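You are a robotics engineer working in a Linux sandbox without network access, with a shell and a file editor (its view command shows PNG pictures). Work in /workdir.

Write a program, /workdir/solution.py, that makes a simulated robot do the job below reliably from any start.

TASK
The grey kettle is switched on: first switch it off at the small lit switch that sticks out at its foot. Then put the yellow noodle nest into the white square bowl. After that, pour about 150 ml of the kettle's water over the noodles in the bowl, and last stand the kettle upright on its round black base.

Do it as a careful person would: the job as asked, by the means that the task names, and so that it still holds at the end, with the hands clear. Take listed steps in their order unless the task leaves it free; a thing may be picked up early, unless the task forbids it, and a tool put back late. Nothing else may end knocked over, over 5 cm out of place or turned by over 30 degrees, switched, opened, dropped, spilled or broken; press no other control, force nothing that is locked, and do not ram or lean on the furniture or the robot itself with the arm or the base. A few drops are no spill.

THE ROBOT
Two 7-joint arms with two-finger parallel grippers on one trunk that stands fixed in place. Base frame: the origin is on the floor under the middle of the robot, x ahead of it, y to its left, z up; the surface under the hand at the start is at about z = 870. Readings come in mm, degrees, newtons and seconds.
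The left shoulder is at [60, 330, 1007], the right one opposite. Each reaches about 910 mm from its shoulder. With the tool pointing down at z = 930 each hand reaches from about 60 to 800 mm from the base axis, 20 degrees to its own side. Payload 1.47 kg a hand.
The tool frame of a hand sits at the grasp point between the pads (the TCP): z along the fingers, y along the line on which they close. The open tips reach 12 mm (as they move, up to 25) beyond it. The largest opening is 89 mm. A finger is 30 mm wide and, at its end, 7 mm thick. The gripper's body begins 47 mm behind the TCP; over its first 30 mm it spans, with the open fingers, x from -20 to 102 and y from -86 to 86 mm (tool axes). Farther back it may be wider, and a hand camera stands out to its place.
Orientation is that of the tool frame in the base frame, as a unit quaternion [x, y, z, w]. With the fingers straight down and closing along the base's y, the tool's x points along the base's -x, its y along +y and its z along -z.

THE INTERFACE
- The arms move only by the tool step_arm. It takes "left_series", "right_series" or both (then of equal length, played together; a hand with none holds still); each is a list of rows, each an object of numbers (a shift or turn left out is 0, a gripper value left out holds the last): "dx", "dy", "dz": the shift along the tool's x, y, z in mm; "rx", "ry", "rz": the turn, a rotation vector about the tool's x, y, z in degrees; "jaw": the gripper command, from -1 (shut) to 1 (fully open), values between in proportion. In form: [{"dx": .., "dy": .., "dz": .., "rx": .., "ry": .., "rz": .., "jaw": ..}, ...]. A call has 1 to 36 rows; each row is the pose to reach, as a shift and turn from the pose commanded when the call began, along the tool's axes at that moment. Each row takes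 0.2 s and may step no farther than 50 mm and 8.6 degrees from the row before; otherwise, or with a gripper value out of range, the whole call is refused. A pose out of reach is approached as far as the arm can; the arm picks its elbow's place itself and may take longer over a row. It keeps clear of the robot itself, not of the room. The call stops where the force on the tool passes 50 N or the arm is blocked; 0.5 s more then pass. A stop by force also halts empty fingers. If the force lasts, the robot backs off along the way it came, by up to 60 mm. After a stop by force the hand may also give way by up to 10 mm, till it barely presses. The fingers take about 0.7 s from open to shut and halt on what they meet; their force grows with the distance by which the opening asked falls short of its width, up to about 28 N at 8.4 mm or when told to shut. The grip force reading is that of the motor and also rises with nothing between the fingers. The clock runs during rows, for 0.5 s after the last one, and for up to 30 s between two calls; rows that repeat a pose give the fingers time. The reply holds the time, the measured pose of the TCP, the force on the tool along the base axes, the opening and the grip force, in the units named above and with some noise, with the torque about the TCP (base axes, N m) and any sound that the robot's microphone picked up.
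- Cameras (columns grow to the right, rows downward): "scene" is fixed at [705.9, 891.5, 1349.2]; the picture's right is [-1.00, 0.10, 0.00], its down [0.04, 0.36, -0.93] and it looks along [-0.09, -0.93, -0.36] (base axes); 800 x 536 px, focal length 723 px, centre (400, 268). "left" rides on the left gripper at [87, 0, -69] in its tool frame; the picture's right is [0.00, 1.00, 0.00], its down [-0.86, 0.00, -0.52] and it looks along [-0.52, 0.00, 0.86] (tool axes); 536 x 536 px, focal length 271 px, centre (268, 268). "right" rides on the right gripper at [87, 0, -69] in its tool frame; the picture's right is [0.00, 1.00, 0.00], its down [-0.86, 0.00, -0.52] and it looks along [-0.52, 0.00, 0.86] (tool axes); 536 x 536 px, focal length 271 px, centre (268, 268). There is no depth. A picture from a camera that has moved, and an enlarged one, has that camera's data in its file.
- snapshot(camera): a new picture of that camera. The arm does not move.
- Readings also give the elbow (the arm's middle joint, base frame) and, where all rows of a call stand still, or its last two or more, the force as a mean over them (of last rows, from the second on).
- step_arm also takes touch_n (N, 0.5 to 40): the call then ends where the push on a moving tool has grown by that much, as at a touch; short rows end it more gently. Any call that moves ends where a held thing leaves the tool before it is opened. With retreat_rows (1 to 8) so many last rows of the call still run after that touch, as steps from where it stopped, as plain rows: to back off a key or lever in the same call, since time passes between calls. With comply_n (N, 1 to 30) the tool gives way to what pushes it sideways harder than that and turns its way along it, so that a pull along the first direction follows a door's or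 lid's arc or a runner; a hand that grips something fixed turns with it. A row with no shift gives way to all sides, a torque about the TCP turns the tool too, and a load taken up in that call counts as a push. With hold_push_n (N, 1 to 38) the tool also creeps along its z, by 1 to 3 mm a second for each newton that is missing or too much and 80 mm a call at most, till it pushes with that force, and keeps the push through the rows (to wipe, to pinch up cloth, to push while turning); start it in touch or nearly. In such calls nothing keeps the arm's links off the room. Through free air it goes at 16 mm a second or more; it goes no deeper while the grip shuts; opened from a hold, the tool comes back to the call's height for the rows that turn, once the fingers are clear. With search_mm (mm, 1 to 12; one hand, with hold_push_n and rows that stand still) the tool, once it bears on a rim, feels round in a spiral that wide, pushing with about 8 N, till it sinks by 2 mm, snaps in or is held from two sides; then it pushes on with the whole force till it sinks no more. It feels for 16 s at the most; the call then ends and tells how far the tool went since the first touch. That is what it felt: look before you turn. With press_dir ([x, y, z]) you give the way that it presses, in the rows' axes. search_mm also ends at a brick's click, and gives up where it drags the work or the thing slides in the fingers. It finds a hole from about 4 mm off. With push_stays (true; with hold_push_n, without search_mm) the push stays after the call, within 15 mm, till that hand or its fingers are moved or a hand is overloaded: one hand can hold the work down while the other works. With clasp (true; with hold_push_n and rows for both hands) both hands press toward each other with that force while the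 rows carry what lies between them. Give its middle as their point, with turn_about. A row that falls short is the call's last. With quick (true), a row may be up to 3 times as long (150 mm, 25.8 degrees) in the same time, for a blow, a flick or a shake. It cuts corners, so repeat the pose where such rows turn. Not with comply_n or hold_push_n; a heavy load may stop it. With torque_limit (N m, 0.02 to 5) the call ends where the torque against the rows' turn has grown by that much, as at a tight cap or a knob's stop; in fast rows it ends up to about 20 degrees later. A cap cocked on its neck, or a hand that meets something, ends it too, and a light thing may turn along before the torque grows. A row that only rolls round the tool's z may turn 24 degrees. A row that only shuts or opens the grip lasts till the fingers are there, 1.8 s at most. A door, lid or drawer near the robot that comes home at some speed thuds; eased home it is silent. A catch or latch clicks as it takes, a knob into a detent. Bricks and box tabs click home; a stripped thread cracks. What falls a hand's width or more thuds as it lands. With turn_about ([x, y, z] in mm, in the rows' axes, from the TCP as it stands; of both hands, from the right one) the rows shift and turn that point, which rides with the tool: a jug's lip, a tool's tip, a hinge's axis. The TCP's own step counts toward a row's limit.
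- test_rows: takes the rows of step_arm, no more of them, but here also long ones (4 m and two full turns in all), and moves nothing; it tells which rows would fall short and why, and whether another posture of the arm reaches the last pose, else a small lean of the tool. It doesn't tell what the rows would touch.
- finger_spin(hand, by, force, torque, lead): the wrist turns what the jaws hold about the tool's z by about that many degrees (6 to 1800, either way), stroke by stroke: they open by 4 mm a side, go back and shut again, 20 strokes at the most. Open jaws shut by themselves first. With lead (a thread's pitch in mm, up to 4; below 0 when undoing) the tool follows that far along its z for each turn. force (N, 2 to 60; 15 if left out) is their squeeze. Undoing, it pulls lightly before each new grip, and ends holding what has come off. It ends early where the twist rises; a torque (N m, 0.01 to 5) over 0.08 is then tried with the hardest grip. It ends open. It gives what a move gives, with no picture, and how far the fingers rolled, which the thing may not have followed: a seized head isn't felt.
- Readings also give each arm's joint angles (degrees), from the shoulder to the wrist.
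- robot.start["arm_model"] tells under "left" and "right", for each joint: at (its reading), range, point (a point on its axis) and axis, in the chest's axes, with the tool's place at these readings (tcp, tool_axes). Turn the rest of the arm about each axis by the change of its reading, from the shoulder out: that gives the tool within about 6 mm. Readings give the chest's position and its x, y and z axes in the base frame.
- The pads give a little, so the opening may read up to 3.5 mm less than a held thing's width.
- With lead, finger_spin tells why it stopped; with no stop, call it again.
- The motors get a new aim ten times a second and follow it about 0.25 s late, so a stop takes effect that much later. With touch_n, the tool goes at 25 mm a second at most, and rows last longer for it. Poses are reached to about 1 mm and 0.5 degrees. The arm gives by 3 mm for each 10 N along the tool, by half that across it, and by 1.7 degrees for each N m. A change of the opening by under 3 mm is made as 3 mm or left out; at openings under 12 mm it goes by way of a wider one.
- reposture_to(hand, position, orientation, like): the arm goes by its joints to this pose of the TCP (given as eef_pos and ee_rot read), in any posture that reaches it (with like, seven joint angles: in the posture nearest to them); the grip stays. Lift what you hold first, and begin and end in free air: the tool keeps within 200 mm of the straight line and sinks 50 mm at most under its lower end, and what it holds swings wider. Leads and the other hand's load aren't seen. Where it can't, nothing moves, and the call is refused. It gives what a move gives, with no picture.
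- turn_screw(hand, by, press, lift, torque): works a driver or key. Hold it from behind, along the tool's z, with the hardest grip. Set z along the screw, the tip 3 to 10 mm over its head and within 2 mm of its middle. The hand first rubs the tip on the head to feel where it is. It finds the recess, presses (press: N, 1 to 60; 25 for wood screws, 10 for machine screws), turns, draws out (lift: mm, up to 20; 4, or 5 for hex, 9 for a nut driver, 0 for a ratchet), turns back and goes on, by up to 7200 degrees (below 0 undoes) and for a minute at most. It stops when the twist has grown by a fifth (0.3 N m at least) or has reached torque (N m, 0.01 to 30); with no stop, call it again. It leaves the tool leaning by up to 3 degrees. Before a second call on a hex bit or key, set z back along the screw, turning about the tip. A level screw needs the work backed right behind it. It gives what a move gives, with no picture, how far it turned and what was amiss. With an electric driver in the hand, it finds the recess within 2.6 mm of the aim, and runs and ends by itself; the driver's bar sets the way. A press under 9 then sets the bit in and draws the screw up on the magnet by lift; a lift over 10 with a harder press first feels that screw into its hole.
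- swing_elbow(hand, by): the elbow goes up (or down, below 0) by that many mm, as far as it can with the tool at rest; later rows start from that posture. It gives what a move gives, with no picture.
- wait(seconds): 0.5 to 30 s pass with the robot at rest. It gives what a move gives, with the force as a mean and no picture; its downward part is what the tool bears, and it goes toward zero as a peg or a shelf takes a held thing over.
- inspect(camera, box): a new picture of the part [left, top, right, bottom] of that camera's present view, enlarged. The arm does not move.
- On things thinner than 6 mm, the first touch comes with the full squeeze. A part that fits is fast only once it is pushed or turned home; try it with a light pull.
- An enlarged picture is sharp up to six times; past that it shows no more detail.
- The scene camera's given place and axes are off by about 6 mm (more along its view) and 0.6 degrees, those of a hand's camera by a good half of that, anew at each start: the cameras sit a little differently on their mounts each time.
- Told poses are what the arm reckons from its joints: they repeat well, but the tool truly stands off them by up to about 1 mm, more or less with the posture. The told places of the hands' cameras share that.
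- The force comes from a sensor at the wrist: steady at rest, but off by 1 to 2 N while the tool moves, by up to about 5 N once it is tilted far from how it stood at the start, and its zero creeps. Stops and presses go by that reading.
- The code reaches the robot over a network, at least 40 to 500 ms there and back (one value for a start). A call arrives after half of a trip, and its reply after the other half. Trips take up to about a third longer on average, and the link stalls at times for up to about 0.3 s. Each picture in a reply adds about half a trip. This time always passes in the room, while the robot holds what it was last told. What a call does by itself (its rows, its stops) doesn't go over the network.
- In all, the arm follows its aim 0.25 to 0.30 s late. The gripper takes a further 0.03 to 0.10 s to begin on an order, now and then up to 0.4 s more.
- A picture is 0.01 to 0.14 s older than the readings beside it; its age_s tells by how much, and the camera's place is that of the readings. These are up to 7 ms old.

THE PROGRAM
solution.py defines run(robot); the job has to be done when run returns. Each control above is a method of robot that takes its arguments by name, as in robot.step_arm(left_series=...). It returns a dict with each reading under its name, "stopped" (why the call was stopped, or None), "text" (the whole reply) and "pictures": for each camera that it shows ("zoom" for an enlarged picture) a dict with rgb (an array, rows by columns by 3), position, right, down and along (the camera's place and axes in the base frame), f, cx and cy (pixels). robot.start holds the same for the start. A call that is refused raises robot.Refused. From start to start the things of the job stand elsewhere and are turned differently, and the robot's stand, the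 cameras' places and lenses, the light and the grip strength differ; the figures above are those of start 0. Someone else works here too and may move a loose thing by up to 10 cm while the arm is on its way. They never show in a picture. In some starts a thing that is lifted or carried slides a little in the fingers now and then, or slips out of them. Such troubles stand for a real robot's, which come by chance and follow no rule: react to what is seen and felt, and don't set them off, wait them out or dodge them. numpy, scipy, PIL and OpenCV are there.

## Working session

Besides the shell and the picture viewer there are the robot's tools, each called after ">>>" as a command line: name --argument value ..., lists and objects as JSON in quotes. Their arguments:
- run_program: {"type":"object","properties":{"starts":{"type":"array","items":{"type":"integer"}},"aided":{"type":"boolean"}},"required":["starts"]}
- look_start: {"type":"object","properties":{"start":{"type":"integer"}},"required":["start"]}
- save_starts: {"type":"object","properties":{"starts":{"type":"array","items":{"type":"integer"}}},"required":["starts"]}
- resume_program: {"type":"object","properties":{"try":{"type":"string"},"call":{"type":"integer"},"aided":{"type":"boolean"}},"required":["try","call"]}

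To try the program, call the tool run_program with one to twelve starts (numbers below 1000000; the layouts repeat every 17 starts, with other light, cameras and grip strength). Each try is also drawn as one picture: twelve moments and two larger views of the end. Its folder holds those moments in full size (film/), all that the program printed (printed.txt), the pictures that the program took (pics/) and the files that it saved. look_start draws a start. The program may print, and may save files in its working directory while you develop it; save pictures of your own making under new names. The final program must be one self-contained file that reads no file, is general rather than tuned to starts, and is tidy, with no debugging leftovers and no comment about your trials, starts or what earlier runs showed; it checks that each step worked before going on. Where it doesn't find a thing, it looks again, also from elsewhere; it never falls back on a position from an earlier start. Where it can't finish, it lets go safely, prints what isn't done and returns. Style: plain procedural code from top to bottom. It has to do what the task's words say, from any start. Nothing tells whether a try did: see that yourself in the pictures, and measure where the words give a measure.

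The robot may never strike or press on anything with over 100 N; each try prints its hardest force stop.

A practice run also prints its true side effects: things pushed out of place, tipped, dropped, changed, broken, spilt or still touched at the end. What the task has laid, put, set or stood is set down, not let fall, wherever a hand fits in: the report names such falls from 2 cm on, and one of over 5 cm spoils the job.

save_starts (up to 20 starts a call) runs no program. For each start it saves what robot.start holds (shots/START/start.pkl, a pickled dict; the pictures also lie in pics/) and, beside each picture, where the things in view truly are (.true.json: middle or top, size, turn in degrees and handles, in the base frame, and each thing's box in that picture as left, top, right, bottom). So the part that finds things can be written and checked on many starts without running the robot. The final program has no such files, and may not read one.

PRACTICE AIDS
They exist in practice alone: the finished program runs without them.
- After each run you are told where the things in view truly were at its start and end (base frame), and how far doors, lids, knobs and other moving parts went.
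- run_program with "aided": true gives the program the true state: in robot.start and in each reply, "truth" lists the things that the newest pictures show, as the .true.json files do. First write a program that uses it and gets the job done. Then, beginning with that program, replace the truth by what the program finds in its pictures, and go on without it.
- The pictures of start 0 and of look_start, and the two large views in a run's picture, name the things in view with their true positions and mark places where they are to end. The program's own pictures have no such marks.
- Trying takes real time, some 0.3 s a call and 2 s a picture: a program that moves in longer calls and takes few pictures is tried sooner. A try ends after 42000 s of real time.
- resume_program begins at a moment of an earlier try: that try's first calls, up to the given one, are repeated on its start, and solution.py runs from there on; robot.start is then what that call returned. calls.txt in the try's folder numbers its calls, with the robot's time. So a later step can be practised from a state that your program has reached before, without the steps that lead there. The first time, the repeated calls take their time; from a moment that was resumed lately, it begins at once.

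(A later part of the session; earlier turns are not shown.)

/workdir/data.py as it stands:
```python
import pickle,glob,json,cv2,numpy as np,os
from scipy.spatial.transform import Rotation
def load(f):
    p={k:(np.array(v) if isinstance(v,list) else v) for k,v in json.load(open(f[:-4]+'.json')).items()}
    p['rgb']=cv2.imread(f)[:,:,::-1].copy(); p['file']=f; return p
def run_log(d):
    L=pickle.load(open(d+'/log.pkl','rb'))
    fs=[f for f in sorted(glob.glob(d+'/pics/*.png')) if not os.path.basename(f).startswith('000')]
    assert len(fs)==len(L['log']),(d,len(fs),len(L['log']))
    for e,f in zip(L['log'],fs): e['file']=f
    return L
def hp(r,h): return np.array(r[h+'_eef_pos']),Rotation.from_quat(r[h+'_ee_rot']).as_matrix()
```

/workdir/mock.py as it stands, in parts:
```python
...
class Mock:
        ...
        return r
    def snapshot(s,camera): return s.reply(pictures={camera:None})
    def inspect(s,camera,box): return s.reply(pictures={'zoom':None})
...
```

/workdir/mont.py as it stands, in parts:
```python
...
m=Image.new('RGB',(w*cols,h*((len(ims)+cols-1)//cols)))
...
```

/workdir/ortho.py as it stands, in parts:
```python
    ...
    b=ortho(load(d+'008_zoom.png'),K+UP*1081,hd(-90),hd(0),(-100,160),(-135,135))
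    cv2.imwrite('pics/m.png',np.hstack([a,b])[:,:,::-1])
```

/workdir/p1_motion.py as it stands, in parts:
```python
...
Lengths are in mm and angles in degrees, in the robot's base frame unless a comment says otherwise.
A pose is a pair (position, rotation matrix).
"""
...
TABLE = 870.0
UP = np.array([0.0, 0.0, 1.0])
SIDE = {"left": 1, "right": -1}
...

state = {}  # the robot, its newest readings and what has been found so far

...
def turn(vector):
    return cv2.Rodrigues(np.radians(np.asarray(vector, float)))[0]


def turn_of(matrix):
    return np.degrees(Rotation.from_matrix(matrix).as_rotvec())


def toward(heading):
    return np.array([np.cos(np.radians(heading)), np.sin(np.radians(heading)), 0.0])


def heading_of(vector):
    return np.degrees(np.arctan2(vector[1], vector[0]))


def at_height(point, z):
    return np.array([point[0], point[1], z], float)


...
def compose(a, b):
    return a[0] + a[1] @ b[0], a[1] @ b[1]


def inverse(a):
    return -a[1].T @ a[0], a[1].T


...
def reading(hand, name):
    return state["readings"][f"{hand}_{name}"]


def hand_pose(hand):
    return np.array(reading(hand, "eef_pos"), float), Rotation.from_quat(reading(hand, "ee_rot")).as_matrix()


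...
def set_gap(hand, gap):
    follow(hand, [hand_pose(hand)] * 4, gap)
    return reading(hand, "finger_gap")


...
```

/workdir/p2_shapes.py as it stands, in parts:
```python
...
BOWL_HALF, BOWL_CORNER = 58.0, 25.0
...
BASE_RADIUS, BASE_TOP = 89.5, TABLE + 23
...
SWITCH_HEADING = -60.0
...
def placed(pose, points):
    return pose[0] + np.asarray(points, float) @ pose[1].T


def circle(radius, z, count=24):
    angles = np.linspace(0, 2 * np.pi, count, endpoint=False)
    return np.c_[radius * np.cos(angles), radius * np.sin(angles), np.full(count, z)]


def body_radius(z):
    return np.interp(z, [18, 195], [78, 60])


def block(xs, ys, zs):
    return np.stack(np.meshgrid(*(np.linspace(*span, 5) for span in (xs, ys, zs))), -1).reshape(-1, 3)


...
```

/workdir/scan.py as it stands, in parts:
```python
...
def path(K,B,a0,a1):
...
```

```bash
cd /workdir
cat mont.py; python3 - <<'E'
from data import *
L=run_log('runs/016_start10')
for i,e in enumerate(L['log']): print(i,os.path.basename(e['file'])[:-4],e['who'][2:4],end='; ')
ims=[]
for i in (0,1,2,3,5,13,15,17,19,30,32,34,35,41,42,43,44,46,48,50,52,53,54,58):
    if i>=len(L['log']): continue
    im=cv2.resize(cv2.imread(L['log'][i]['file']),(268,268),interpolation=cv2.INTER_AREA); cv2.putText(im,str(i),(3,18),0,.6,(0,255,255),2); ims.append(im)
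while len(ims)%6: ims.append(ims[0]*0)
cv2.imwrite('pics/m.png',np.vstack([np.hstack(ims[k:k+6]) for k in range(0,len(ims),6)]))
E
```

```text
import sys,glob
from PIL import Image
out=sys.argv[1]; cols=int(sys.argv[2]); sc=float(sys.argv[3]); fs=sys.argv[4:]
ims=[Image.open(f).convert('RGB') for f in fs]
ims=[i.resize((int(i.width*sc),int(i.height*sc)),Image.LANCZOS) for i in ims]
w=max(i.width for i in ims);h=max(i.height for i in ims)
m=Image.new('RGB',(w*cols,h*((len(ims)+cols-1)//cols)))
for k,i in enumerate(ims): m.paste(i,((k%cols)*w,(k//cols)*h))
m.save(out)
0 002_zoom ['find', 'overlook']; 1 004_right ['find', 'overlook']; 2 005_zoom ['lamp_is_lit', 'switch_off']; 3 009_zoom ['find', 'stands_still']; 4 010_right ['find', 'stands_still']; 5 012_zoom ['find', 'stands_still']; 6 013_right ['find', 'stands_still']; 7 020_zoom ['find', 'slide_bowl']; 8 021_right ['find', 'slide_bowl']; 9 025_zoom ['find', 'overlook']; 10 026_right ['find', 'overlook']; 11 027_zoom ['lamp_is_lit', 'switch_off']; 12 032_zoom ['find', 'stands_still']; 13 033_right ['find', 'stands_still']; 14 034_zoom ['find', 'stands_still']; 15 035_right ['find', 'stands_still']; 16 038_zoom ['find', 'stands_still']; 17 039_right ['find', 'stands_still']; 18 050_zoom ['find', 'overlook']; 19 051_right ['find', 'overlook']; 20 052_zoom ['lamp_is_lit', 'switch_off']; 21 057_zoom ['find', 'stands_still']; 22 058_right ['find', 'stands_still']; 23 060_zoom ['find', 'stands_still']; 24 061_right ['find', 'stands_still']; 25 068_zoom ['find', 'slide_bowl']; 26 069_right ['find', 'slide_bowl']; 27 077_zoom ['find', 'stands_still']; 28 078_right ['find', 'stands_still']; 29 080_zoom ['find', 'stands_still']; 30 081_right ['find', 'stands_still']; 31 092_zoom ['find', 'stands_still']; 32 093_right ['find', 'stands_still'];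 33 095_zoom ['find', 'stands_still']; 34 096_right ['find', 'stands_still']; 35 103_zoom ['find', 'nest_into_bowl']; 36 105_right ['find', 'nest_into_bowl']; 37 106_zoom ['find', 'nest_into_bowl']; 38 107_right ['find', 'nest_into_bowl']; 39 110_zoom ['find', 'overlook']; 40 111_right ['find', 'overlook']; 41 114_zoom ['find', 'take_kettle']; 42 115_left ['find', 'take_kettle']; 43 119_zoom ['find', 'stands_still']; 44 120_right ['find', 'stands_still']; 45 123_zoom ['find', 'stands_still']; 46 124_right ['find', 'stands_still']; 47 135_zoom ['check_grip', 'bring_over_bowl']; 48 136_right ['check_grip', 'bring_over_bowl']; 49 137_zoom ['find', 'stands_still']; 50 138_left ['find', 'stands_still']; 51 142_zoom ['check_grip', 'bring_over_bowl']; 52 143_right ['check_grip', 'bring_over_bowl']; 53 144_zoom ['find', 'stands_still']; 54 145_left ['find', 'stands_still']; 55 205_zoom ['find', 'return_kettle']; 56 206_left ['find', 'return_kettle']; 57 209_zoom ['check_grip', 'return_kettle']; 58 210_right ['check_grip', 'return_kettle']; 59 211_zoom ['find', 'stands_still']; 60 212_left ['find', 'stands_still']; 61 219_zoom ['find', 'return_kettle']; 62 220_right ['find', 'return_kettle']; 
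```

View /workdir/pics/m.png

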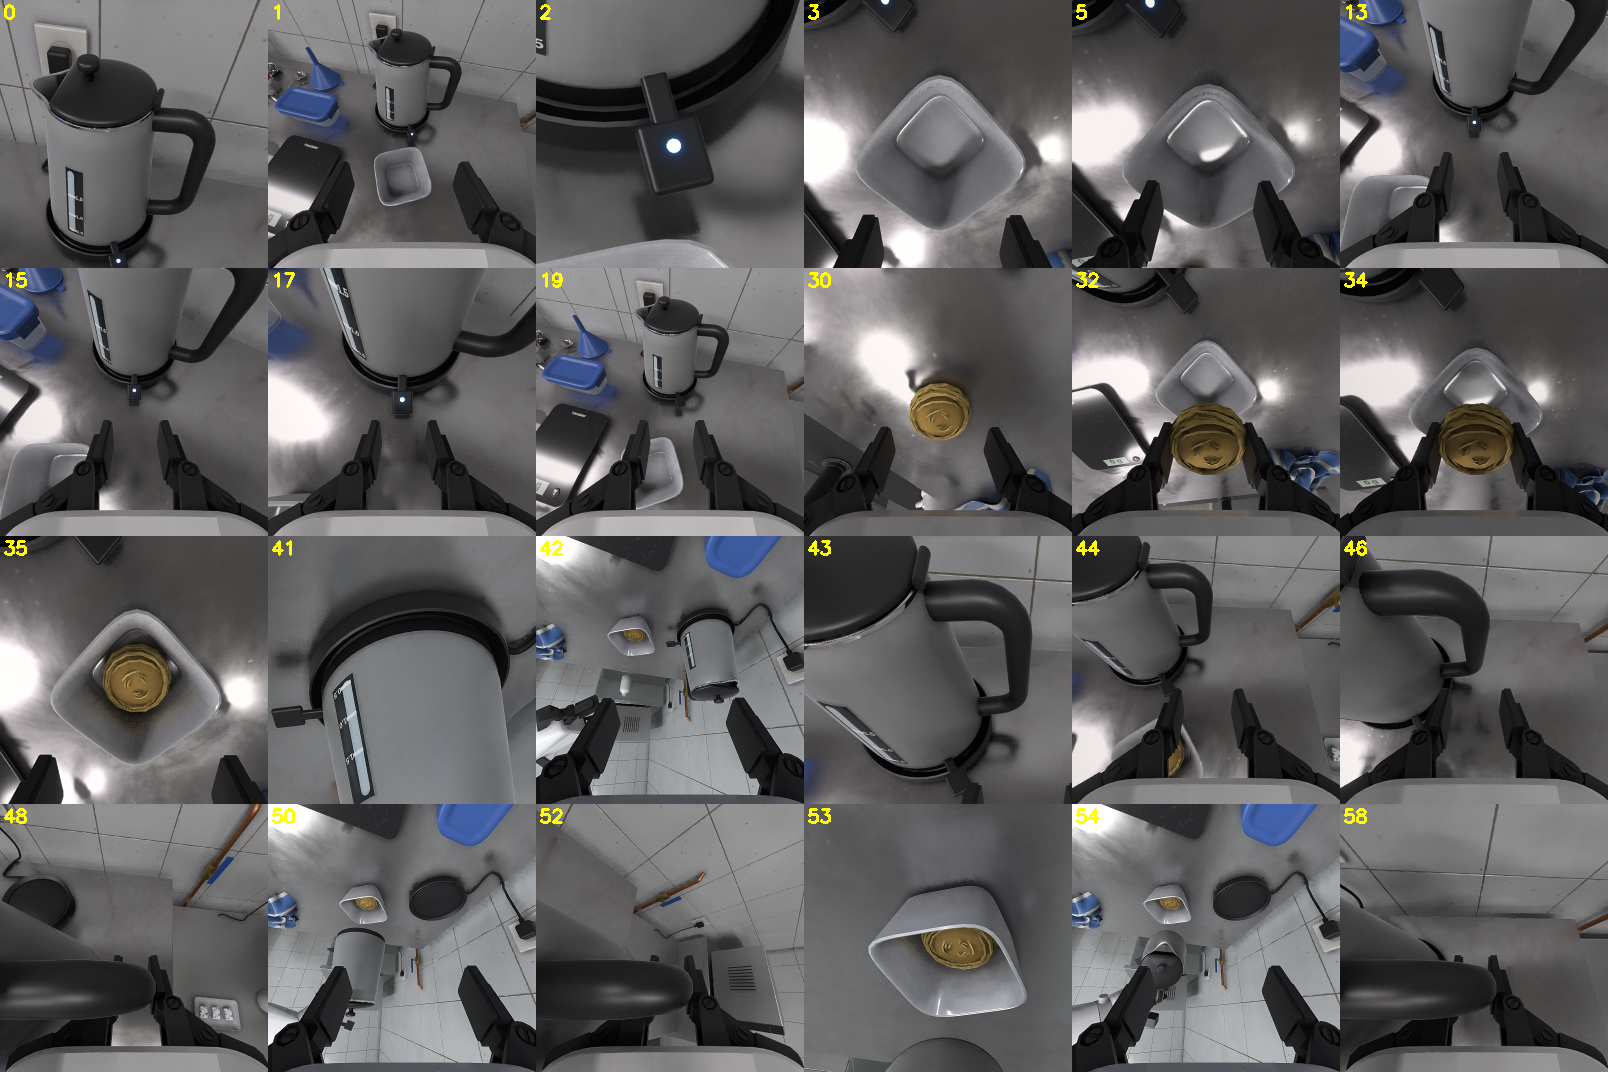

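```bash
cd /workdir && python3 - <<'E'
from data import *
import glob
# mean / min picture over all starts to see the fingers
S=[cv2.imread(f).astype(np.float32) for f in sorted(glob.glob('shots/*/pics/000_right.png'))+sorted(glob.glob('shots/*/pics/000_left.png'))]
print(len(S))
m=np.mean(S,0)
a=cv2.imread('shots/3/pics/000_right.png')
g=lambda im:(255*(np.clip(im,0,255)/255)**.55).astype(np.uint8)
top=cv2.resize(g(m)[280:536],None,fx=2.8,fy=2.8,interpolation=cv2.INTER_CUBIC); bot=cv2.resize(g(a.astype(np.float32))[280:536],None,fx=2.8,fy=2.8,interpolation=cv2.INTER_CUBIC)
cv2.imwrite('pics/m.png',np.vstack([top,bot]))
E
```

```text
34
```

View /workdir/pics/m.png

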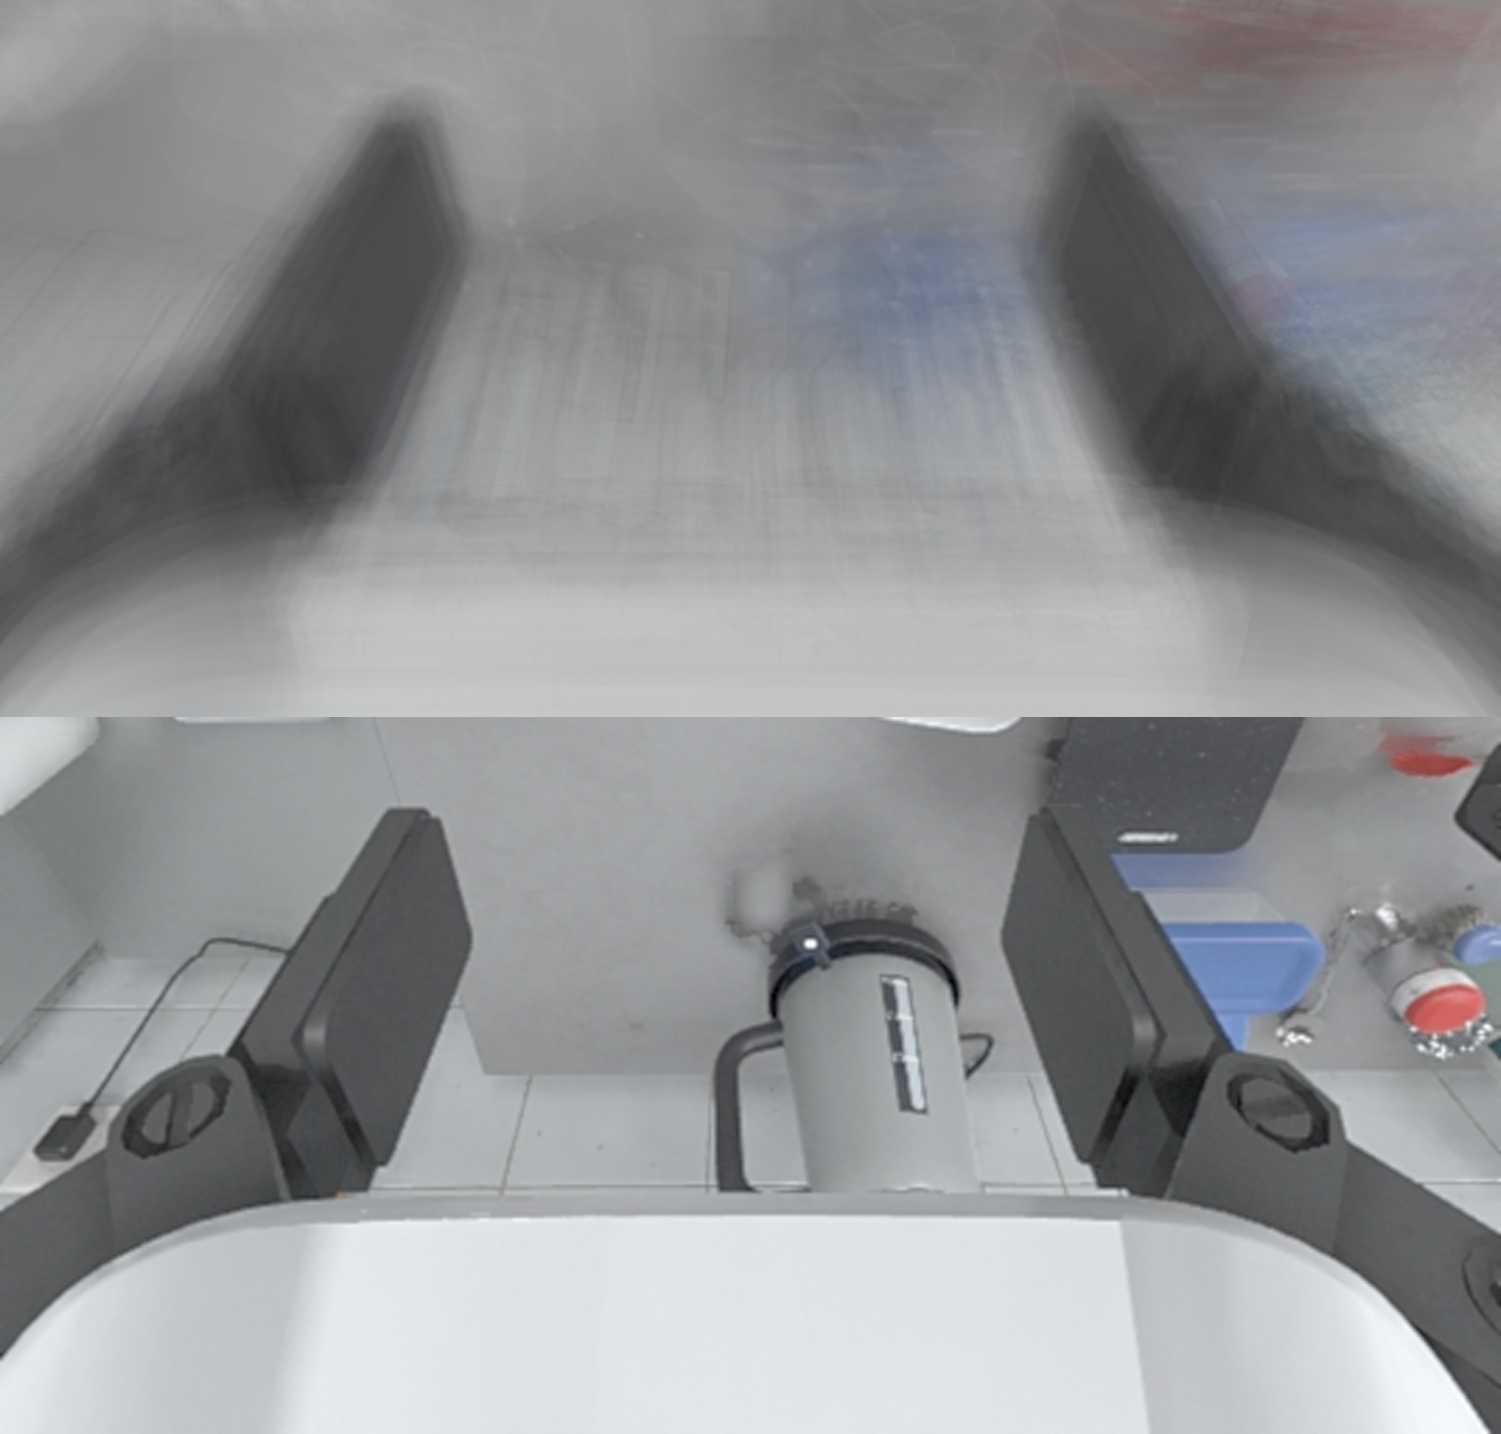

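```bash
cd /workdir && cat > v_core.py <<'E'


# ---------------------------------------------------------------- pictures

def project(picture, points):
    line = np.asarray(points, float) - picture["position"]
    depth = np.maximum(line @ picture["along"], 1.0)
    return np.stack([picture["cx"] - 0.5 + picture["f"] * (line @ picture["right"]) / depth,
                     picture["cy"] - 0.5 + picture["f"] * (line @ picture["down"]) / depth], -1)


def sample(image, pixels):
    """The image's values at these pixels, and 0 outside it."""
    pixels = np.clip(pixels, -9, 9999).astype(np.float32)
    return cv2.remap(image, pixels[..., 0], pixels[..., 1], cv2.INTER_LINEAR)


def yellow_of(rgb):
    red, green, blue = np.moveaxis(cv2.GaussianBlur(rgb.astype(np.float32), (0, 0), 1), -1, 0)
    return (green - blue > 0.27 * red + 3) & (red > green) & (green > 0.62 * red)


def prepared(raw, camera):
    """The picture with its camera's true place, its brightness and a mask of what the hand does not hide."""
    picture = {name: np.array(raw[name], float) for name in ("position", "right", "down", "along", "f", "cx", "cy")}
    picture["rgb"] = np.asarray(raw["rgb"])
    picture["light"] = np.log(picture["rgb"].astype(np.float32).mean(axis=2) + 12)
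    picture["open"] = np.pad(np.ones(np.subtract(picture["light"].shape, 6), np.float32), 3)
    if camera in SIDE:
        tool, gap = hand_pose(camera), reading(camera, "finger_gap")
        picture["position"] += tool[1] @ state["mount"][camera]
        parts = [block((-24, 35), (-62, 62), (-75, -44))]
        for side in (1, -1):
            parts += [(part + [0, gap / 2, 0]) * [1, side, 1] for part in (
                block((-17, 17), (-2, 13), (-45, 26 - gap / 8)), block((-14, 17), (0, 32), (-45, -20)),
                block((-10, 14), (15, 52), (-70, -36)))]
        for part in parts:
            cv2.fillConvexPoly(picture["open"], cv2.convexHull(project(picture, placed(tool, part)).astype(np.int32)), 0)
    return picture


# ---------------------------------------------------------------- outlines
# An outline is a table of points: place, direction of the edge, direction of its darker side, and
# how sure it is that this side is the darker one. It is given in the thing's frame, as seen from eye.

def edge(points, dark, sure=1.0):
    along = np.gradient(points, axis=0)
    return np.c_[points, along / np.linalg.norm(along, axis=1, keepdims=True),
                 np.broadcast_to(dark, points.shape), np.full(len(points), sure)]


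def straight(begin, end, count, dark, sure=1.0):
    return edge(np.linspace(begin, end, count), dark, sure)


def ring(radius, z, inward, up, count=72):
    points = circle(radius, z, count)
    return edge(points, -inward * circle(1, 0, count) + UP * up)


def finger_outline(eye):
    return np.vstack([straight(np.multiply(begin, [1, side, 1]), np.multiply(end, [1, side, 1]), 12, [0, side * out, 0])
                      for side in (1, -1) for begin, end, out in FINGER_EDGES])


FINGER_EDGES = [((11, 44.4, 12), (-8, 44.4, 12), 1), ((-15, 44.4, 5), (-15, 44.4, -18), 1),
                ((15, 51.4, 9), (15, 51.4, 1), -1), ((15, 53.5, -5), (15, 53.5, -19), -1)]


def bowl_outline(eye):
    outward, inner = circle(1, 0, 32)[np.r_[1:8]], BOWL_HALF - BOWL_CORNER
    quarter = np.vstack([straight([BOWL_HALF, -inner, 69], [BOWL_HALF, inner, 69], 13, [1, 0, 0], 0.4),
                         edge(outward * BOWL_CORNER + [inner, inner, 69], outward, 0.4)])
    return np.vstack([spun(quarter, angle) for angle in (0, 90, 180, 270)])


def spun(outline, angle):
    return np.c_[(outline[:, :9].reshape(-1, 3) @ turn(UP * angle).T).reshape(-1, 9), outline[:, 9]]


def base_outline(eye):
    top, foot = ring(BASE_RADIUS, BASE_TOP - TABLE, 1, 0), ring(BASE_RADIUS, 2, 1, 0)
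    return np.vstack([top[top[:, :2] @ eye[:2] < BASE_RADIUS ** 2], foot[foot[:, :2] @ eye[:2] > BASE_RADIUS ** 2]])


def body_outline(eye):
    parts = [ring(K["band_r"], K["band_z"], 0, -1), ring(K["top_r"], K["top_z"], 0, 1)]
    for side in (1, -1):
        out = toward(heading_of(eye) + side * np.degrees(np.arccos(min(1, body_radius(eye[2]) / np.hypot(*eye[:2])))))
        parts.append(straight(out * body_radius(35) + UP * 35, out * body_radius(180) + UP * 180, 20, -out, 0))
        out = toward(K["gauge_h"] + side * K["gauge_w"])
        parts.append(straight(out * body_radius(45) + UP * 45, out * body_radius(125) + UP * 125, 12, toward(K["gauge_h"]) - out))
    parts = np.vstack(parts)
    facing = np.sum(parts[:, :2] * (eye[:2] - parts[:, :2]), axis=1) / np.linalg.norm(eye - parts[:, :3], axis=1)
    return parts[(parts[:, 9] == 0) | (facing > 15)]


K = dict(band_r=78, band_z=18, top_r=60, top_z=193, gauge_h=-90, gauge_w=9, tube=12, top=176, bottom=32, r1=124, r0=129, pad0=97, pad1=125, padw=13, padz=3.5)


def kettle_outline(eye):
    parts = []
    for begin, end, count in (([72, 0, K["top"]], [100, 0, K["top"]], 6), ([K["r1"], 0, 150], [K["r0"], 0, 60], 18), ([88, 0, K["bottom"]], [106, 0, K["bottom"]], 4)):
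        across = np.cross(np.subtract(end, begin), np.subtract(begin, eye))
        across /= np.linalg.norm(across)
        parts += [straight(begin + across * side * K["tube"], end + across * side * K["tube"], count, -across * side) for side in (1, -1)]
    slope = turn([0, 0 if state.get("off") else 14, 0])
    for begin, end, dark in (((27, -13), (49, -13), (0, 1)), ((27, 13), (49, 13), (0, -1))):
        ends = [np.array([73, 0, 22]) + slope @ np.r_[point, K["padz"]] for point in (begin, end)]
        parts.append(spun(straight(*ends, 6, np.r_[dark, 0]), SWITCH_HEADING))
    parts = np.vstack(parts)
    rays = parts[:, None, :3] + (eye - parts[:, None, :3]) * np.linspace(0, 0.6, 25)[:, None]
    behind = (np.hypot(rays[..., 0], rays[..., 1]) < body_radius(rays[..., 2]) + 3) & (rays[..., 2] < 215)
    return np.vstack([body_outline(eye), parts[~behind.any(axis=1)]])


# ---------------------------------------------------------------- fitting outlines

def edges_near(picture, outline_of, pose, reach):
    """For each visible point of the outline: its place, the pixel of the edge within reach, the normal, and if there is one."""
    outline = outline_of(placed(inverse(pose), picture["position"]))
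    pixels, ahead, darker = (project(picture, placed(pose, outline[:, :3] + step)) for step in (0, outline[:, 3:6], outline[:, 6:9]))
    along = (ahead - pixels) / (np.linalg.norm(ahead - pixels, axis=1, keepdims=True) + 1e-9)
    normals = along[:, ::-1] * [1, -1]
    normals *= -np.sign(np.sum(normals * (darker - pixels), axis=1, keepdims=True))
    offsets = np.arange(-reach - 1, reach + 1.1, 0.5)
    lines = pixels[:, None] + normals[:, None] * offsets[:, None]
    profile = sum(sample(picture["light"], lines + along[:, None] * step) for step in (-1.5, 0, 1.5)) / 3
    rise = profile[:, 4:] - profile[:, :-4]
    strength = np.maximum(rise, -rise * (1 - outline[:, 9:]))
    peaks = (strength[:, 1:-1] >= strength[:, :-2]) & (strength[:, 1:-1] > strength[:, 2:]) & (strength[:, 1:-1] > 0.035)
    merit = peaks * np.sqrt(np.abs(strength[:, 1:-1])) * np.exp(-(offsets[3:-3] / reach) ** 2)
    best, rows = merit.argmax(axis=1), np.arange(len(outline))
    before, at, after = (strength[rows, best + step] for step in (0, 1, 2))
    shift = offsets[3 + best] + 0.25 * (after - before) / np.maximum(2 * at - before - after, 1e-6) * peaks[rows, best]
    seen = sample(picture["open"], lines[:, [2, len(offsets) // 2, -3]]).min(axis=1) > 0.99
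    return outline[seen, :3], (pixels + normals * shift[:, None])[seen], normals[seen], peaks[rows, best][seen]


def fit(picture, outline_of, pose, slack, reaches=(8, 5, 3, 2)):
    """Move the pose, by about slack along and about its axes, till the outline lies on the picture's edges.

    Gives the pose, the number of visible outline points and the share of them that lie on an edge.
    """
    slack = np.array(slack, float)
    change, free = np.zeros(6), np.flatnonzero(slack)

    def moved(change):
        return compose(pose, (change[:3], turn(change[3:])))

    def misses(change):
        return np.sum((project(picture, placed(moved(change), points)) - targets) * normals, axis=1)

    for reach in reaches:
        points, targets, normals, found = edges_near(picture, outline_of, moved(change), reach)
        if found.sum() < 8:
            return pose, len(found), 0.0
        for _ in range(4):
            miss = misses(change)
            slopes = np.array([misses(change + 0.1 * np.eye(6)[k]) - miss for k in free]) / 0.1
            weights = found / (1 + (miss / (0.3 * reach)) ** 2) ** 2
            change[free] -= np.linalg.solve((slopes * weights) @ slopes.T + np.diag(4 / slack[free] ** 2),
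                                            slopes @ (weights * miss) + 4 * change[free] / slack[free] ** 2)
    return moved(change), len(found), float(np.mean(found & (np.abs(misses(change)) < 1.2)))
E
cat > vt.py <<'E'
import sys,os,glob,pickle,json
exec(open('/workdir/p1_motion.py').read()); exec(open('/workdir/p2_shapes.py').read()); exec(open('/workdir/'+os.environ.get('V','v_core.py')).read())
from data import load,run_log,hp
np.set_printoptions(precision=1,suppress=True,linewidth=200)
state['mount']={h:np.zeros(3) for h in SIDE}
def start(n):
    st=pickle.load(open(f'/workdir/shots/{n}/start.pkl','rb')); state['readings']=st; state['mount']={h:np.zeros(3) for h in SIDE}; return st
def draw(pic,outl,pose,reach=2,scale=2,box=None,gamma=.7):
    im=(255*(pic['rgb'][:,:,::-1]/255.)**gamma).astype(np.uint8); im[pic['open']<.5]//=2
    im=cv2.resize(im,None,fx=scale,fy=scale,interpolation=cv2.INTER_CUBIC)
    P,T,N,F=edges_near(pic,outl,pose,reach); px=project(pic,placed(pose,P))
    for p,t,f in zip(px,T,F):
        ok=f and np.linalg.norm(p-t)<1.2
        cv2.circle(im,tuple(int(v) for v in (p+.5)*scale*16),20,(0,255,0) if ok else (0,0,255),-1,cv2.LINE_AA,4)
    if box=='auto' and len(px):
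        c=(px.min(0)+px.max(0))/2*scale; r=np.ptp(px,axis=0).max()*scale*.62+10
        im=cv2.getRectSubPix(im,(int(2*r),int(2*r)),tuple(map(float,c)))
    return im
def sheet(ims,cols,size,name='m',labels=None):
    ims=[cv2.resize(i,(size,size),interpolation=cv2.INTER_AREA) for i in ims]
    for k,i in enumerate(ims):
        if labels: cv2.putText(i,str(labels[k]),(3,16),0,.5,(0,255,255),1,cv2.LINE_AA)
    while len(ims)%cols: ims.append(ims[0]*0)
    cv2.imwrite(f'/workdir/pics/{name}.png',np.vstack([np.hstack(ims[k:k+cols]) for k in range(0,len(ims),cols)]))
E
cat > t.py <<'E'
exec(open('vt.py').read())
out=[];res=[]
for n in range(17):
    st=start(n)
    for h in SIDE:
        pic=prepared(st['pictures'][h],'scene'); tool=hand_pose(h)
        p,c,q=fit(pic,finger_outline,tool,[8,8,8,0,0,0],(20,12,6,3,2))
        d=-compose(inverse(tool),p)[0]; out.append(d); print(n,h[0],d,round(q,2),end=' | ')
        P,T,N,F=edges_near(pic,finger_outline,p,3); r=np.sum((T-project(pic,placed(p,P)))*N,1); r[~F]=np.nan; res.append(r)
print(np.mean(out,0),np.std(out,0)); print(np.nanmedian(res,0).reshape(8,12))
E
python3 t.py
```

```text
0 l [ 0.3 -0.7 -0.2] 0.69 | 0 r [-0.9 -0.9  5. ] 0.49 | 1 l [-0.5  1.9  0.8] 0.72 | 1 r [ 2.3 -0.3 -2. ] 0.71 | 2 l [-2.6 -1.2  2.4] 0.8 | 2 r [ 2.2 -2.4 -0.2] 0.68 | 3 l [2.9 0.9 1.9] 0.74 | 3 r [ 1.7  1.6 -6.7] 0.71 | 4 l [ 0.1 -2.9  2.2] 0.52 | 4 r [-0.6  0.1  3.9] 0.53 | 5 l [-1.8  2.7 -2.8] 0.77 | 5 r [ 3.5 -2.3 -6.3] 0.82 | 6 l [-5.6 -0.5 -0.7] 0.73 | 6 r [ 1.8  0.4 -3.3] 0.62 | 7 l [1.6 0.6 1.7] 0.47 | 7 r [-3.3 -1.5  6.4] 0.78 | 8 l [ 0.8  1.3 -2. ] 0.75 | 8 r [-2.8  3.6  3.9] 0.74 | 9 l [-2.1 -1.4 -1. ] 0.78 | 9 r [ 1.1  0.9 -1.2] 0.71 | 10 l [-2.2 -2.5  6.2] 0.8 | 10 r [ 3.4 -2.2 -1. ] 0.72 | 11 l [-0.4  0.9 -0.9] 0.79 | 11 r [ 3.2  0.6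 -2.2] 0.75 | 12 l [ 3.5  1.7 -1.4] 0.75 | 12 r [-0.7 -1.1 -2.5] 0.5 | 13 l [-1.2  3.6  0.7] 0.64 | 13 r [-2.5  1.6  4.6] 0.68 | 14 l [ 0.9  1.3 -5.2] 0.67 | 14 r [2.4 2.7 3.8] 0.57 | 15 l [ 2.1  3.3 -5.2] 0.82 | 15 r [-2.4  0.3  2.6] 0.54 | 16 l [3.1 0.1 7.3] 0.7 | 16 r [ 0.6 -2.3 -3.8] 0.71 | [0.2 0.2 0.1] [2.3 1.8 3.6]
[[ 0.   0.   0.  -0.   0.   0.   0.1 -0.  -0.  -0.  -0.  -0.1]
 [-0.  -0.  -0.   0.  -0.  -0.1 -0.1 -0.1 -0.2 -0.2 -0.1 -0.2]
 [ 0.1  0.1  0.   0.   0.   0.1  0.   0.   0.   0.   0.1  0.1]
 [-1.2 -1.6 -1.6 -1.6 -1.6 -1.2 -1.5 -1.  -1.5 -1.2 -1.1 -1.3]
 [-0.   0.  -0.  -0.  -0.  -0.  -0.  -0.  -0.  -0.1 -0.1 -0.1]
 [-0.  -0.1  0.  -0.  -0.  -0.  -0.1 -0.1 -0.1 -0.2 -0.1  0. ]
 [-0.  -0.  -0.  -0.  -0.  -0.  -0.  -0.   0.  -0.  -0.   0. ]
 [-1.9 -1.7 -2.  -1.7 -1.3 -2.  -1.8 -1.5 -1.5 -1.7 -1.7 -1.8]]
```

```bash
cd /workdir && sed -i 's/((15, 53.5, -5), (15, 53.5, -19), -1)/((15, 52.8, -5), (15, 52.8, -19), -1)/' v_core.py && cat >> vt.py <<'E'
def true_pose(T,thing):
    if thing == "kettle":
        k, s = T["kettle"], T["kettle switch"]
        A = [[31.5, 0, 98], [125.3, 0, 113], [36.5, -63.2, 22]]
        B = [k["centre"], k["handles"][0], s["pivot"]]
        if "kettle lid" in T:
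            A += [[60, 0, 195]]; B += [T["kettle lid"]["pivot"]]
        A, B = np.array(A), np.array(B, float)
        R = Rotation.align_vectors(np.r_[B - B.mean(0), [np.array(s["axis"]) * 80]], np.r_[A - A.mean(0), [[69.3, 40, 0]]])[0].as_matrix()
        if k["tilt"] == 0 and k["foot_top_z"][0] < SEAT + 2:
            return at_height(np.array(k["centre"]) - 31.5 * toward(k["yaw"]), SEAT), turn(UP * k["yaw"])
        return B.mean(0) - R @ A.mean(0) - [1.0, 0.7, 1.7], R
    t = T[{"bowl": "square bowl", "nest": "noodle nest", "base": "kettle base" if "kettle base" in T else "kettle"}[thing]]
    c = np.array(t["centre"]) - (31.5 * toward(t["yaw"]) if t["name"] == "kettle" else 0)
    return at_height(c, TABLE), turn(UP * t["yaw"])
def open_run(d):
    L=run_log(d); state['readings']=L['start']; state['mount']={h:np.zeros(3) for h in SIDE}
    for h in SIDE:
        pic=prepared(load(f'{d}/pics/000_{h}.png'),'scene'); tool=hand_pose(h)
        p,c,q=fit(pic,finger_outline,tool,[8,8,8,0,0,0],(20,12,6,3,2))
        state['mount'][h]=-compose(inverse(tool),p)[0]
    return L['log']
def pic_of(e):
    state['readings']=e['readings']; state['off']=e['T']['kettle switch']['now']<7; return prepared(load(e['file']),e['camera'])
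E
cat > t.py <<'E'
exec(open('vt.py').read())
L=open_run('runs/016_start10'); print(state['mount'])
ims=[];lab=[]
for i,th,o in ((0,'kettle',kettle_outline),(12,'kettle',kettle_outline),(43,'kettle',kettle_outline),(41,'kettle',kettle_outline),(3,'bowl',bowl_outline),(55,'base',base_outline)):
    e=L[i]; pic=pic_of(e); t=true_pose(e['T'],th)
    p,c,q=fit(pic,o,t,[10,10,0,0,0,5*(th!='base')]); d=compose(inverse(t),p); print(i,p[0]-t[0],turn_of(d[1]),c,q)
    ims.append(draw(pic,o,t))
sheet(ims,3,640)
E
python3 t.py
```

```text
{'left': array([-2. , -2.6,  6. ]), 'right': array([ 3.5, -2.1, -1. ])}
0 [-0.6  2.1  0. ] [0. 0. 2.] 174 0.5402298850574713
12 [-0.8  2.2  0. ] [0.  0.  1.6] 133 0.5488721804511278
43 [0.3 1.1 0. ] [0. 0. 0.] 154 0.43506493506493504
41 [0.3 2.7 0. ] [ 0.   0.  -0.3] 87 0.5747126436781609
3 [0.7 0.9 0. ] [0.  0.  0.2] 80 0.325
55 [-0.7  3.5  0. ] [0. 0. 0.] 72 0.4444444444444444
```

View /workdir/pics/m.png

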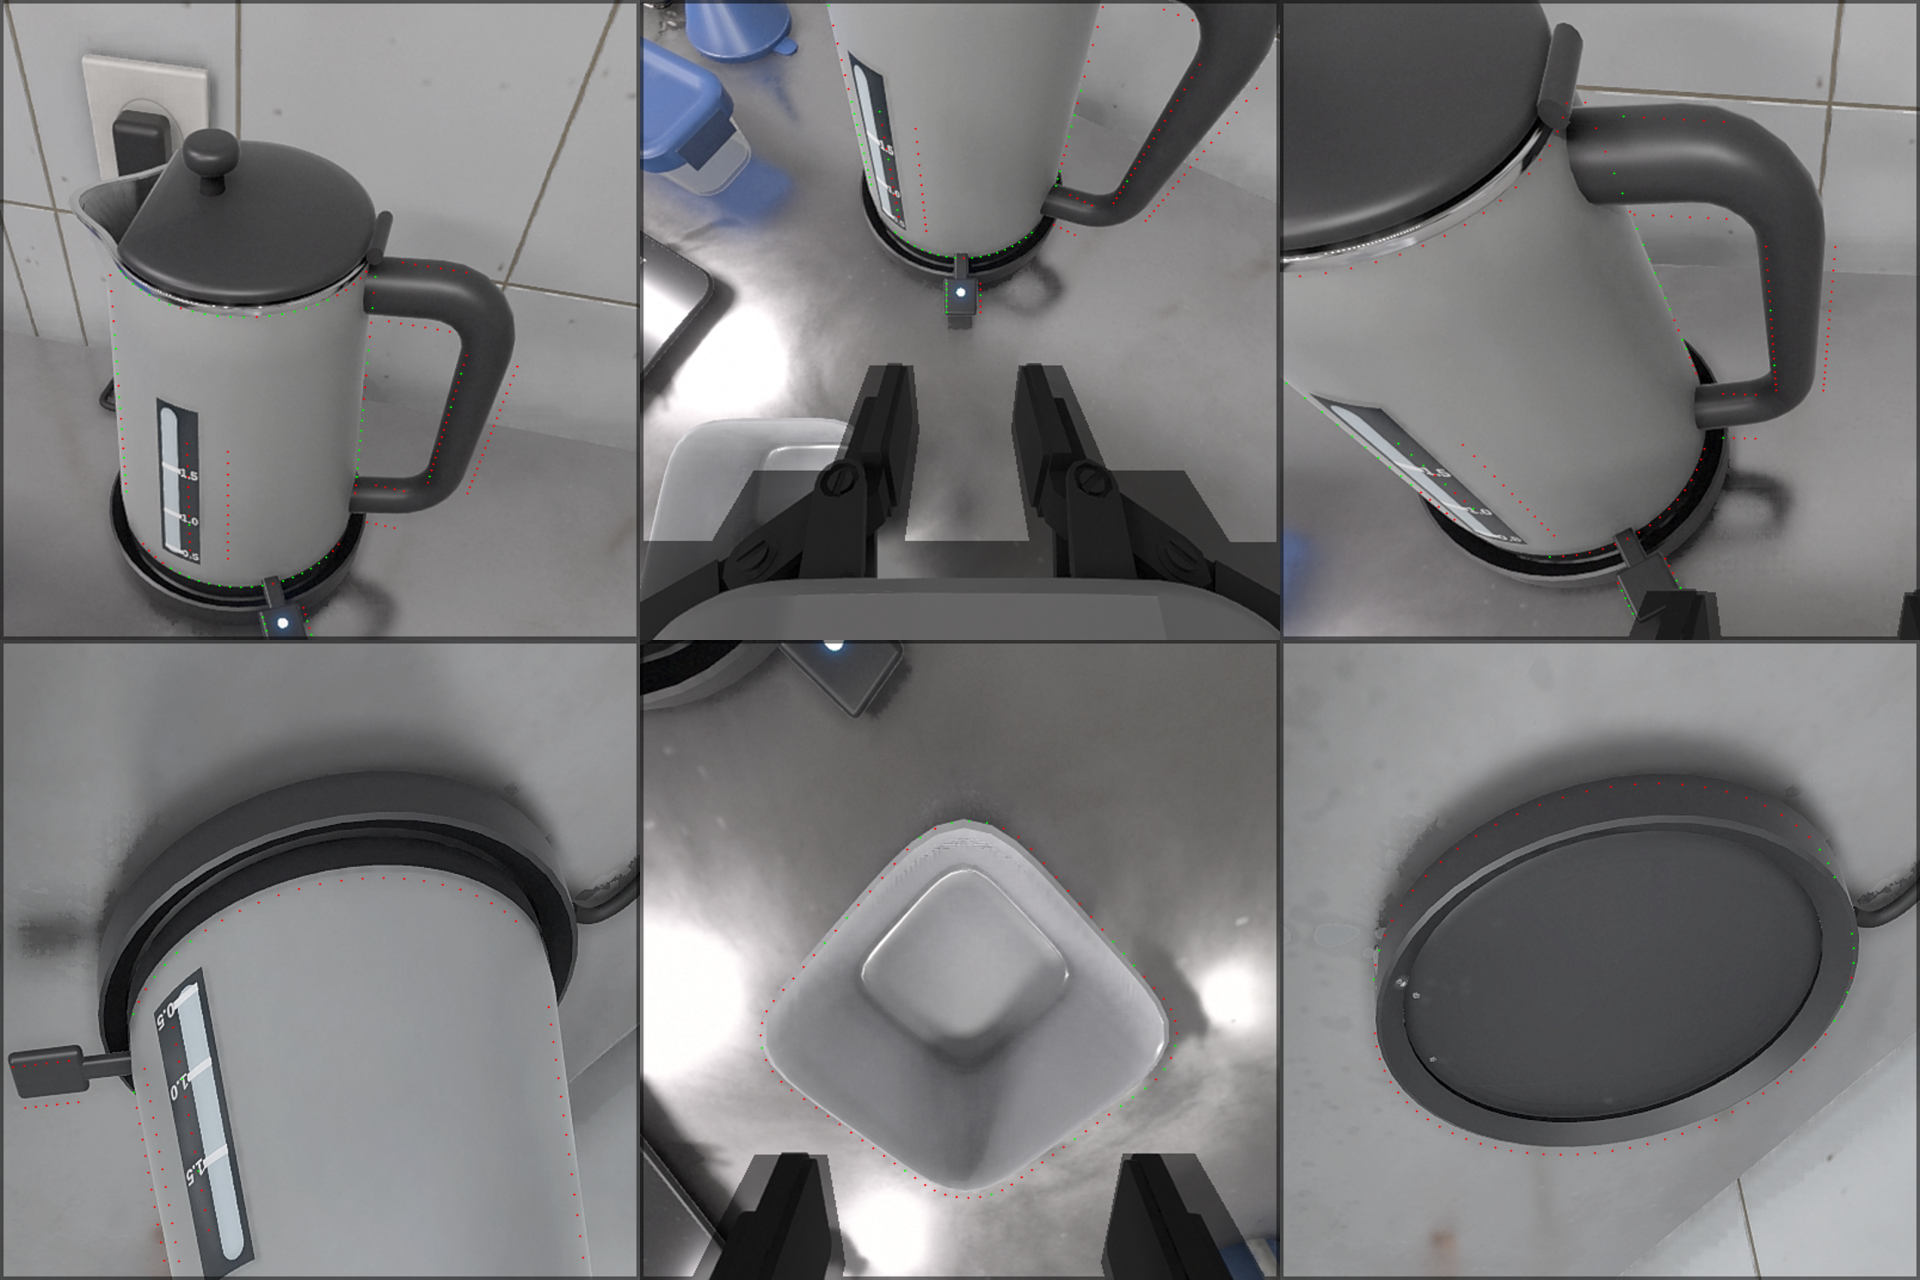

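```bash
cd /workdir && python3 - <<'E'
s=open('v_core.py').read()
a=s.index('def bowl_outline'); b=s.index('# ---------------------------------------------------------------- fitting outlines')
s=s[:a]+'''def bowl_outline(eye):
    out = circle(1, 0, 80)
    return edge(out * K["bowl_r"] / np.linalg.norm(out, K["bowl_n"], axis=1, keepdims=True) + UP * K["bowl_z"], out, 0.4)


def spun(outline, angle):
    return np.c_[(outline[:, :9].reshape(-1, 3) @ turn(UP * angle).T).reshape(-1, 9), outline[:, 9]]


def base_outline(eye):
    top, foot = ring(K["base_r"], K["base_z"], 1, 0), ring(K["base_r0"], K["base_z0"], 1, 0)
    return np.vstack([top[top[:, :2] @ eye[:2] < BASE_RADIUS ** 2], foot[foot[:, :2] @ eye[:2] > BASE_RADIUS ** 2]])


def br(z):
    return np.interp(z, [18, 195], [K["body0"], K["body1"]])


def body_outline(eye):
    parts = [ring(K["band_r"], K["band_z"], 0, -1), ring(K["top_r"], K["top_z"], 0, 1)]
    for side in (1, -1):
        out = toward(heading_of(eye) + side * np.degrees(np.arccos(min(1, (80 - eye[2] / 10) / np.hypot(*eye[:2])))))
        parts.append(straight(out * br(35) + UP * 35, out * br(175) + UP * 175, 20, -out, 0))
        out, across = toward(K["gauge_h"]), toward(K["gauge_h"] + 90) * side
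        parts.append(straight(*(out * (br(z) + K["gauge_o"]) + across * K["gauge_w"] + UP * z for z in (40, 140)), 14, -across))
    parts = np.vstack(parts)
    facing = np.sum(parts[:, :2] * (eye[:2] - parts[:, :2]), axis=1) / np.linalg.norm(eye - parts[:, :3], axis=1)
    return parts[(parts[:, 9] == 0) | (facing > 15)]


K = dict(band_r=78, band_z=18, top_r=60, top_z=197, gauge_h=-101, gauge_w=12, gauge_o=0, body0=78, body1=60, tube=11, tube_top=11.5, tube_bot=8, flat=1.0, top=178, bottom=36, r1=122, r0=125,
         padw=13, padz=2.5, padh=-60, bowl_r=58, bowl_n=4.5, bowl_z=68, base_r=89, base_z=22, base_r0=89.5, base_z0=1)


def kettle_outline(eye):
    parts = []
    for begin, end, radius, count in (([72, 0, K["top"]], [98, 0, K["top"]], K["tube_top"], 6), ([K["r1"], 0, 145], [K["r0"], 0, 65], K["tube"], 18), ([88, 0, K["bottom"]], [104, 0, K["bottom"]], K["tube_bot"], 4)):
        across = np.cross(np.subtract(end, begin), np.subtract(begin, eye))
        across /= np.linalg.norm(across)
        radius = radius * np.linalg.norm(across * [1, K["flat"], 1])
        parts += [straight(begin + across * side * radius, end + across * side * radius, count, -across * side) for side in (1, -1)]
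    slope = turn([0, 0 if state.get("off") else 14, 0])
    for side in (1, -1):
        ends = [np.array([73, 0, 22]) + slope @ np.r_[r, side * K["padw"], K["padz"]] for r in (28, 48)]
        parts.append(spun(straight(*ends, 6, [0, -side, 0]), K["padh"]))
    parts = np.vstack(parts)
    rays = parts[:, None, :3] + (eye - parts[:, None, :3]) * np.linspace(0, 0.6, 25)[:, None]
    behind = (np.hypot(rays[..., 0], rays[..., 1]) < body_radius(rays[..., 2]) + 3) & (rays[..., 2] < 215)
    return np.vstack([body_outline(eye), parts[~behind.any(axis=1)]])


'''+s[b:]
open('v_core.py','w').write(s)
E
cat > dims.py <<'E'
exec(open('vt.py').read())
O=dict(kettle=kettle_outline,bowl=bowl_outline,base=base_outline)
D={k:[] for k in O}
for d in sorted(glob.glob('runs/013*')+glob.glob('runs/016*')):
    L=open_run(d)
    for i,e in enumerate(L):
        if e['who'][1]!='find': continue
        pic=pic_of(e); pic['off']=state['off']; del pic['rgb']
        for th in O:
            if th=='kettle' and e['held'] is not None or th=='base' and e['held'] is None: continue
            t=true_pose(e['T'],th); px=project(pic,t[0]+UP*50)
            if not(40<px[0]<500 and 20<px[1]<420): continue
            if th=='bowl' and i%3: continue
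            if th=='kettle' and 'zoom' not in e['file']: continue
            D[th].append([pic,t,t])
print({k:len(v) for k,v in D.items()})
def score(th,reach):
    s=0
    for pic,t,p in D[th]:
        state['off']=pic['off']
        P,T,N,F=edges_near(pic,O[th],p,reach); m=np.sum((T-project(pic,placed(p,P)))*N,1); s+=np.sum(F*np.exp(-m*m/(reach/2.5)**2))
    return s
for it,(reach,step) in enumerate(((8,1.2),(5,.8),(4,.5),(3,.3),(3,.3))):
    for th in O:
        Q=[]
        for it_ in D[th]:
            state['off']=it_[0]['off']; it_[2],c,q=fit(it_[0],O[th],it_[1],[4,4,1,0,0,1.5*(th!='base')]); Q.append(q)
        E=np.array([np.r_[p[0]-t[0],turn_of(p[1]@t[1].T)[2]] for _,t,p in D[th]]); print(th,np.round(np.median(Q),2),E.mean(0),E.std(0))
        for k in K:
            if (k[:4] if k[:4] in('bowl','base') else 'kettle')!=th: continue
            st=step*(.08 if k=='flat' else .3 if k=='bowl_n' else 1); v0=K[k]; sc=[]
            for dv in (-2,-1,0,1,2):
                K[k]=v0+dv*st; sc.append(score(th,reach))
            K[k]=round(v0+(np.argmax(sc)-2)*st,2)
print({k:float(v) for k,v in K.items()})
E
time python3 dims.py
```

```text
{'kettle': 0, 'bowl': 0, 'base': 0}
kettle nan nan nan
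bowl nan nan nan
base nan nan nan
kettle nan nan nan
bowl nan nan nan
base nan nan nan
kettle nan nan nan
bowl nan nan nan
base nan nan nan
kettle nan nan nan
bowl nan nan nan
base nan nan nan
kettle nan nan nan
bowl nan nan nan
base nan nan nan
{'band_r': 71.8, 'band_z': 11.8, 'top_r': 53.8, 'top_z': 190.8, 'gauge_h': -107.2, 'gauge_w': 5.8, 'gauge_o': -6.2, 'body0': 71.8, 'body1': 53.8, 'tube': 4.8, 'tube_top': 5.3, 'tube_bot': 1.8, 'flat': 0.5, 'top': 171.8, 'bottom': 29.8, 'r1': 115.8, 'r0': 118.8, 'padw': 6.8, 'padz': -3.7, 'padh': -66.2, 'bowl_r': 51.8, 'bowl_n': 2.64, 'bowl_z': 61.8, 'base_r': 82.8, 'base_z': 15.8, 'base_r0': 83.3, 'base_z0': -5.2}
numpy/_core/fromnumeric.py:3860: RuntimeWarning: Mean of empty slice.
  return _methods._mean(a, axis=axis, dtype=dtype,
numpy/_core/_methods.py:144: RuntimeWarning: invalid value encountered in scalar divide
  ret = ret.dtype.type(ret / rcount)
/workdir/dims.py:28: RuntimeWarning: Mean of empty slice.
  E=np.array([np.r_[p[0]-t[0],turn_of(p[1]@t[1].T)[2]] for _,t,p in D[th]]); print(th,np.round(np.median(Q),2),E.mean(0),E.std(0))
numpy/_core/_methods.py:222: RuntimeWarning: Degrees of freedom <= 0 for slice
  ret = _var(a, axis=axis, dtype=dtype, out=out, ddof=ddof,
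numpy/_core/_methods.py:180: RuntimeWarning: invalid value encountered in divide
  arrmean = um.true_divide(arrmean, div, out=arrmean,
numpy/_core/_methods.py:214: RuntimeWarning: invalid value encountered in scalar divide
  ret = ret.dtype.type(ret / rcount)

real	0m1.020s
user	0m1.079s
sys	0m0.087s
```

```bash
cd /workdir && sed -i "s/e\['who'\]\[1\]!='find'/'find' not in e['who']/" dims.py && time python3 dims.py 2>&1 | tail -8
```

```text
base 0.87 [-0.2  2.8 -0.2  0. ] [0.2 0.1 0.1 0. ]
kettle 0.77 [-0.9  0.7  0.1 -0.4] [1.3 2.  0.4 0.3]
bowl 0.91 [ 0.8  1.2 -0.  -0.1] [0.6 0.5 0.3 0.3]
base 0.87 [-0.2  2.8 -0.2  0. ] [0.2 0.1 0.1 0. ]
kettle 0.79 [-0.9  0.6  0.  -0.3] [1.3 2.  0.4 0.3]
bowl 0.91 [ 0.8  1.2 -0.  -0.1] [0.6 0.5 0.3 0.3]
base 0.87 [-0.2  2.8 -0.2  0. ] [0.2 0.3 0.1 0. ]
{'band_r': 78.0, 'band_z': 18.0, 'top_r': 59.7, 'top_z': 197.0, 'gauge_h': -101.0, 'gauge_w': 12.0, 'gauge_o': 0.0, 'body0': 78.3, 'body1': 59.7, 'tube': 11.0, 'tube_top': 10.3, 'tube_bot': 4.8, 'flat': 0.96, 'top': 178.0, 'bottom': 32.0, 'r1': 122.0, 'r0': 125.8, 'padw': 11.5, 'padz': 1.7, 'padh': -59.1, 'bowl_r': 58.0, 'bowl_n': 4.83, 'bowl_z': 66.8, 'base_r': 89.0, 'base_z': 21.7, 'base_r0': 89.5, 'base_z0': 1.0}
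real	0m50.156s
user	0m48.801s
sys	0m0.383s
```

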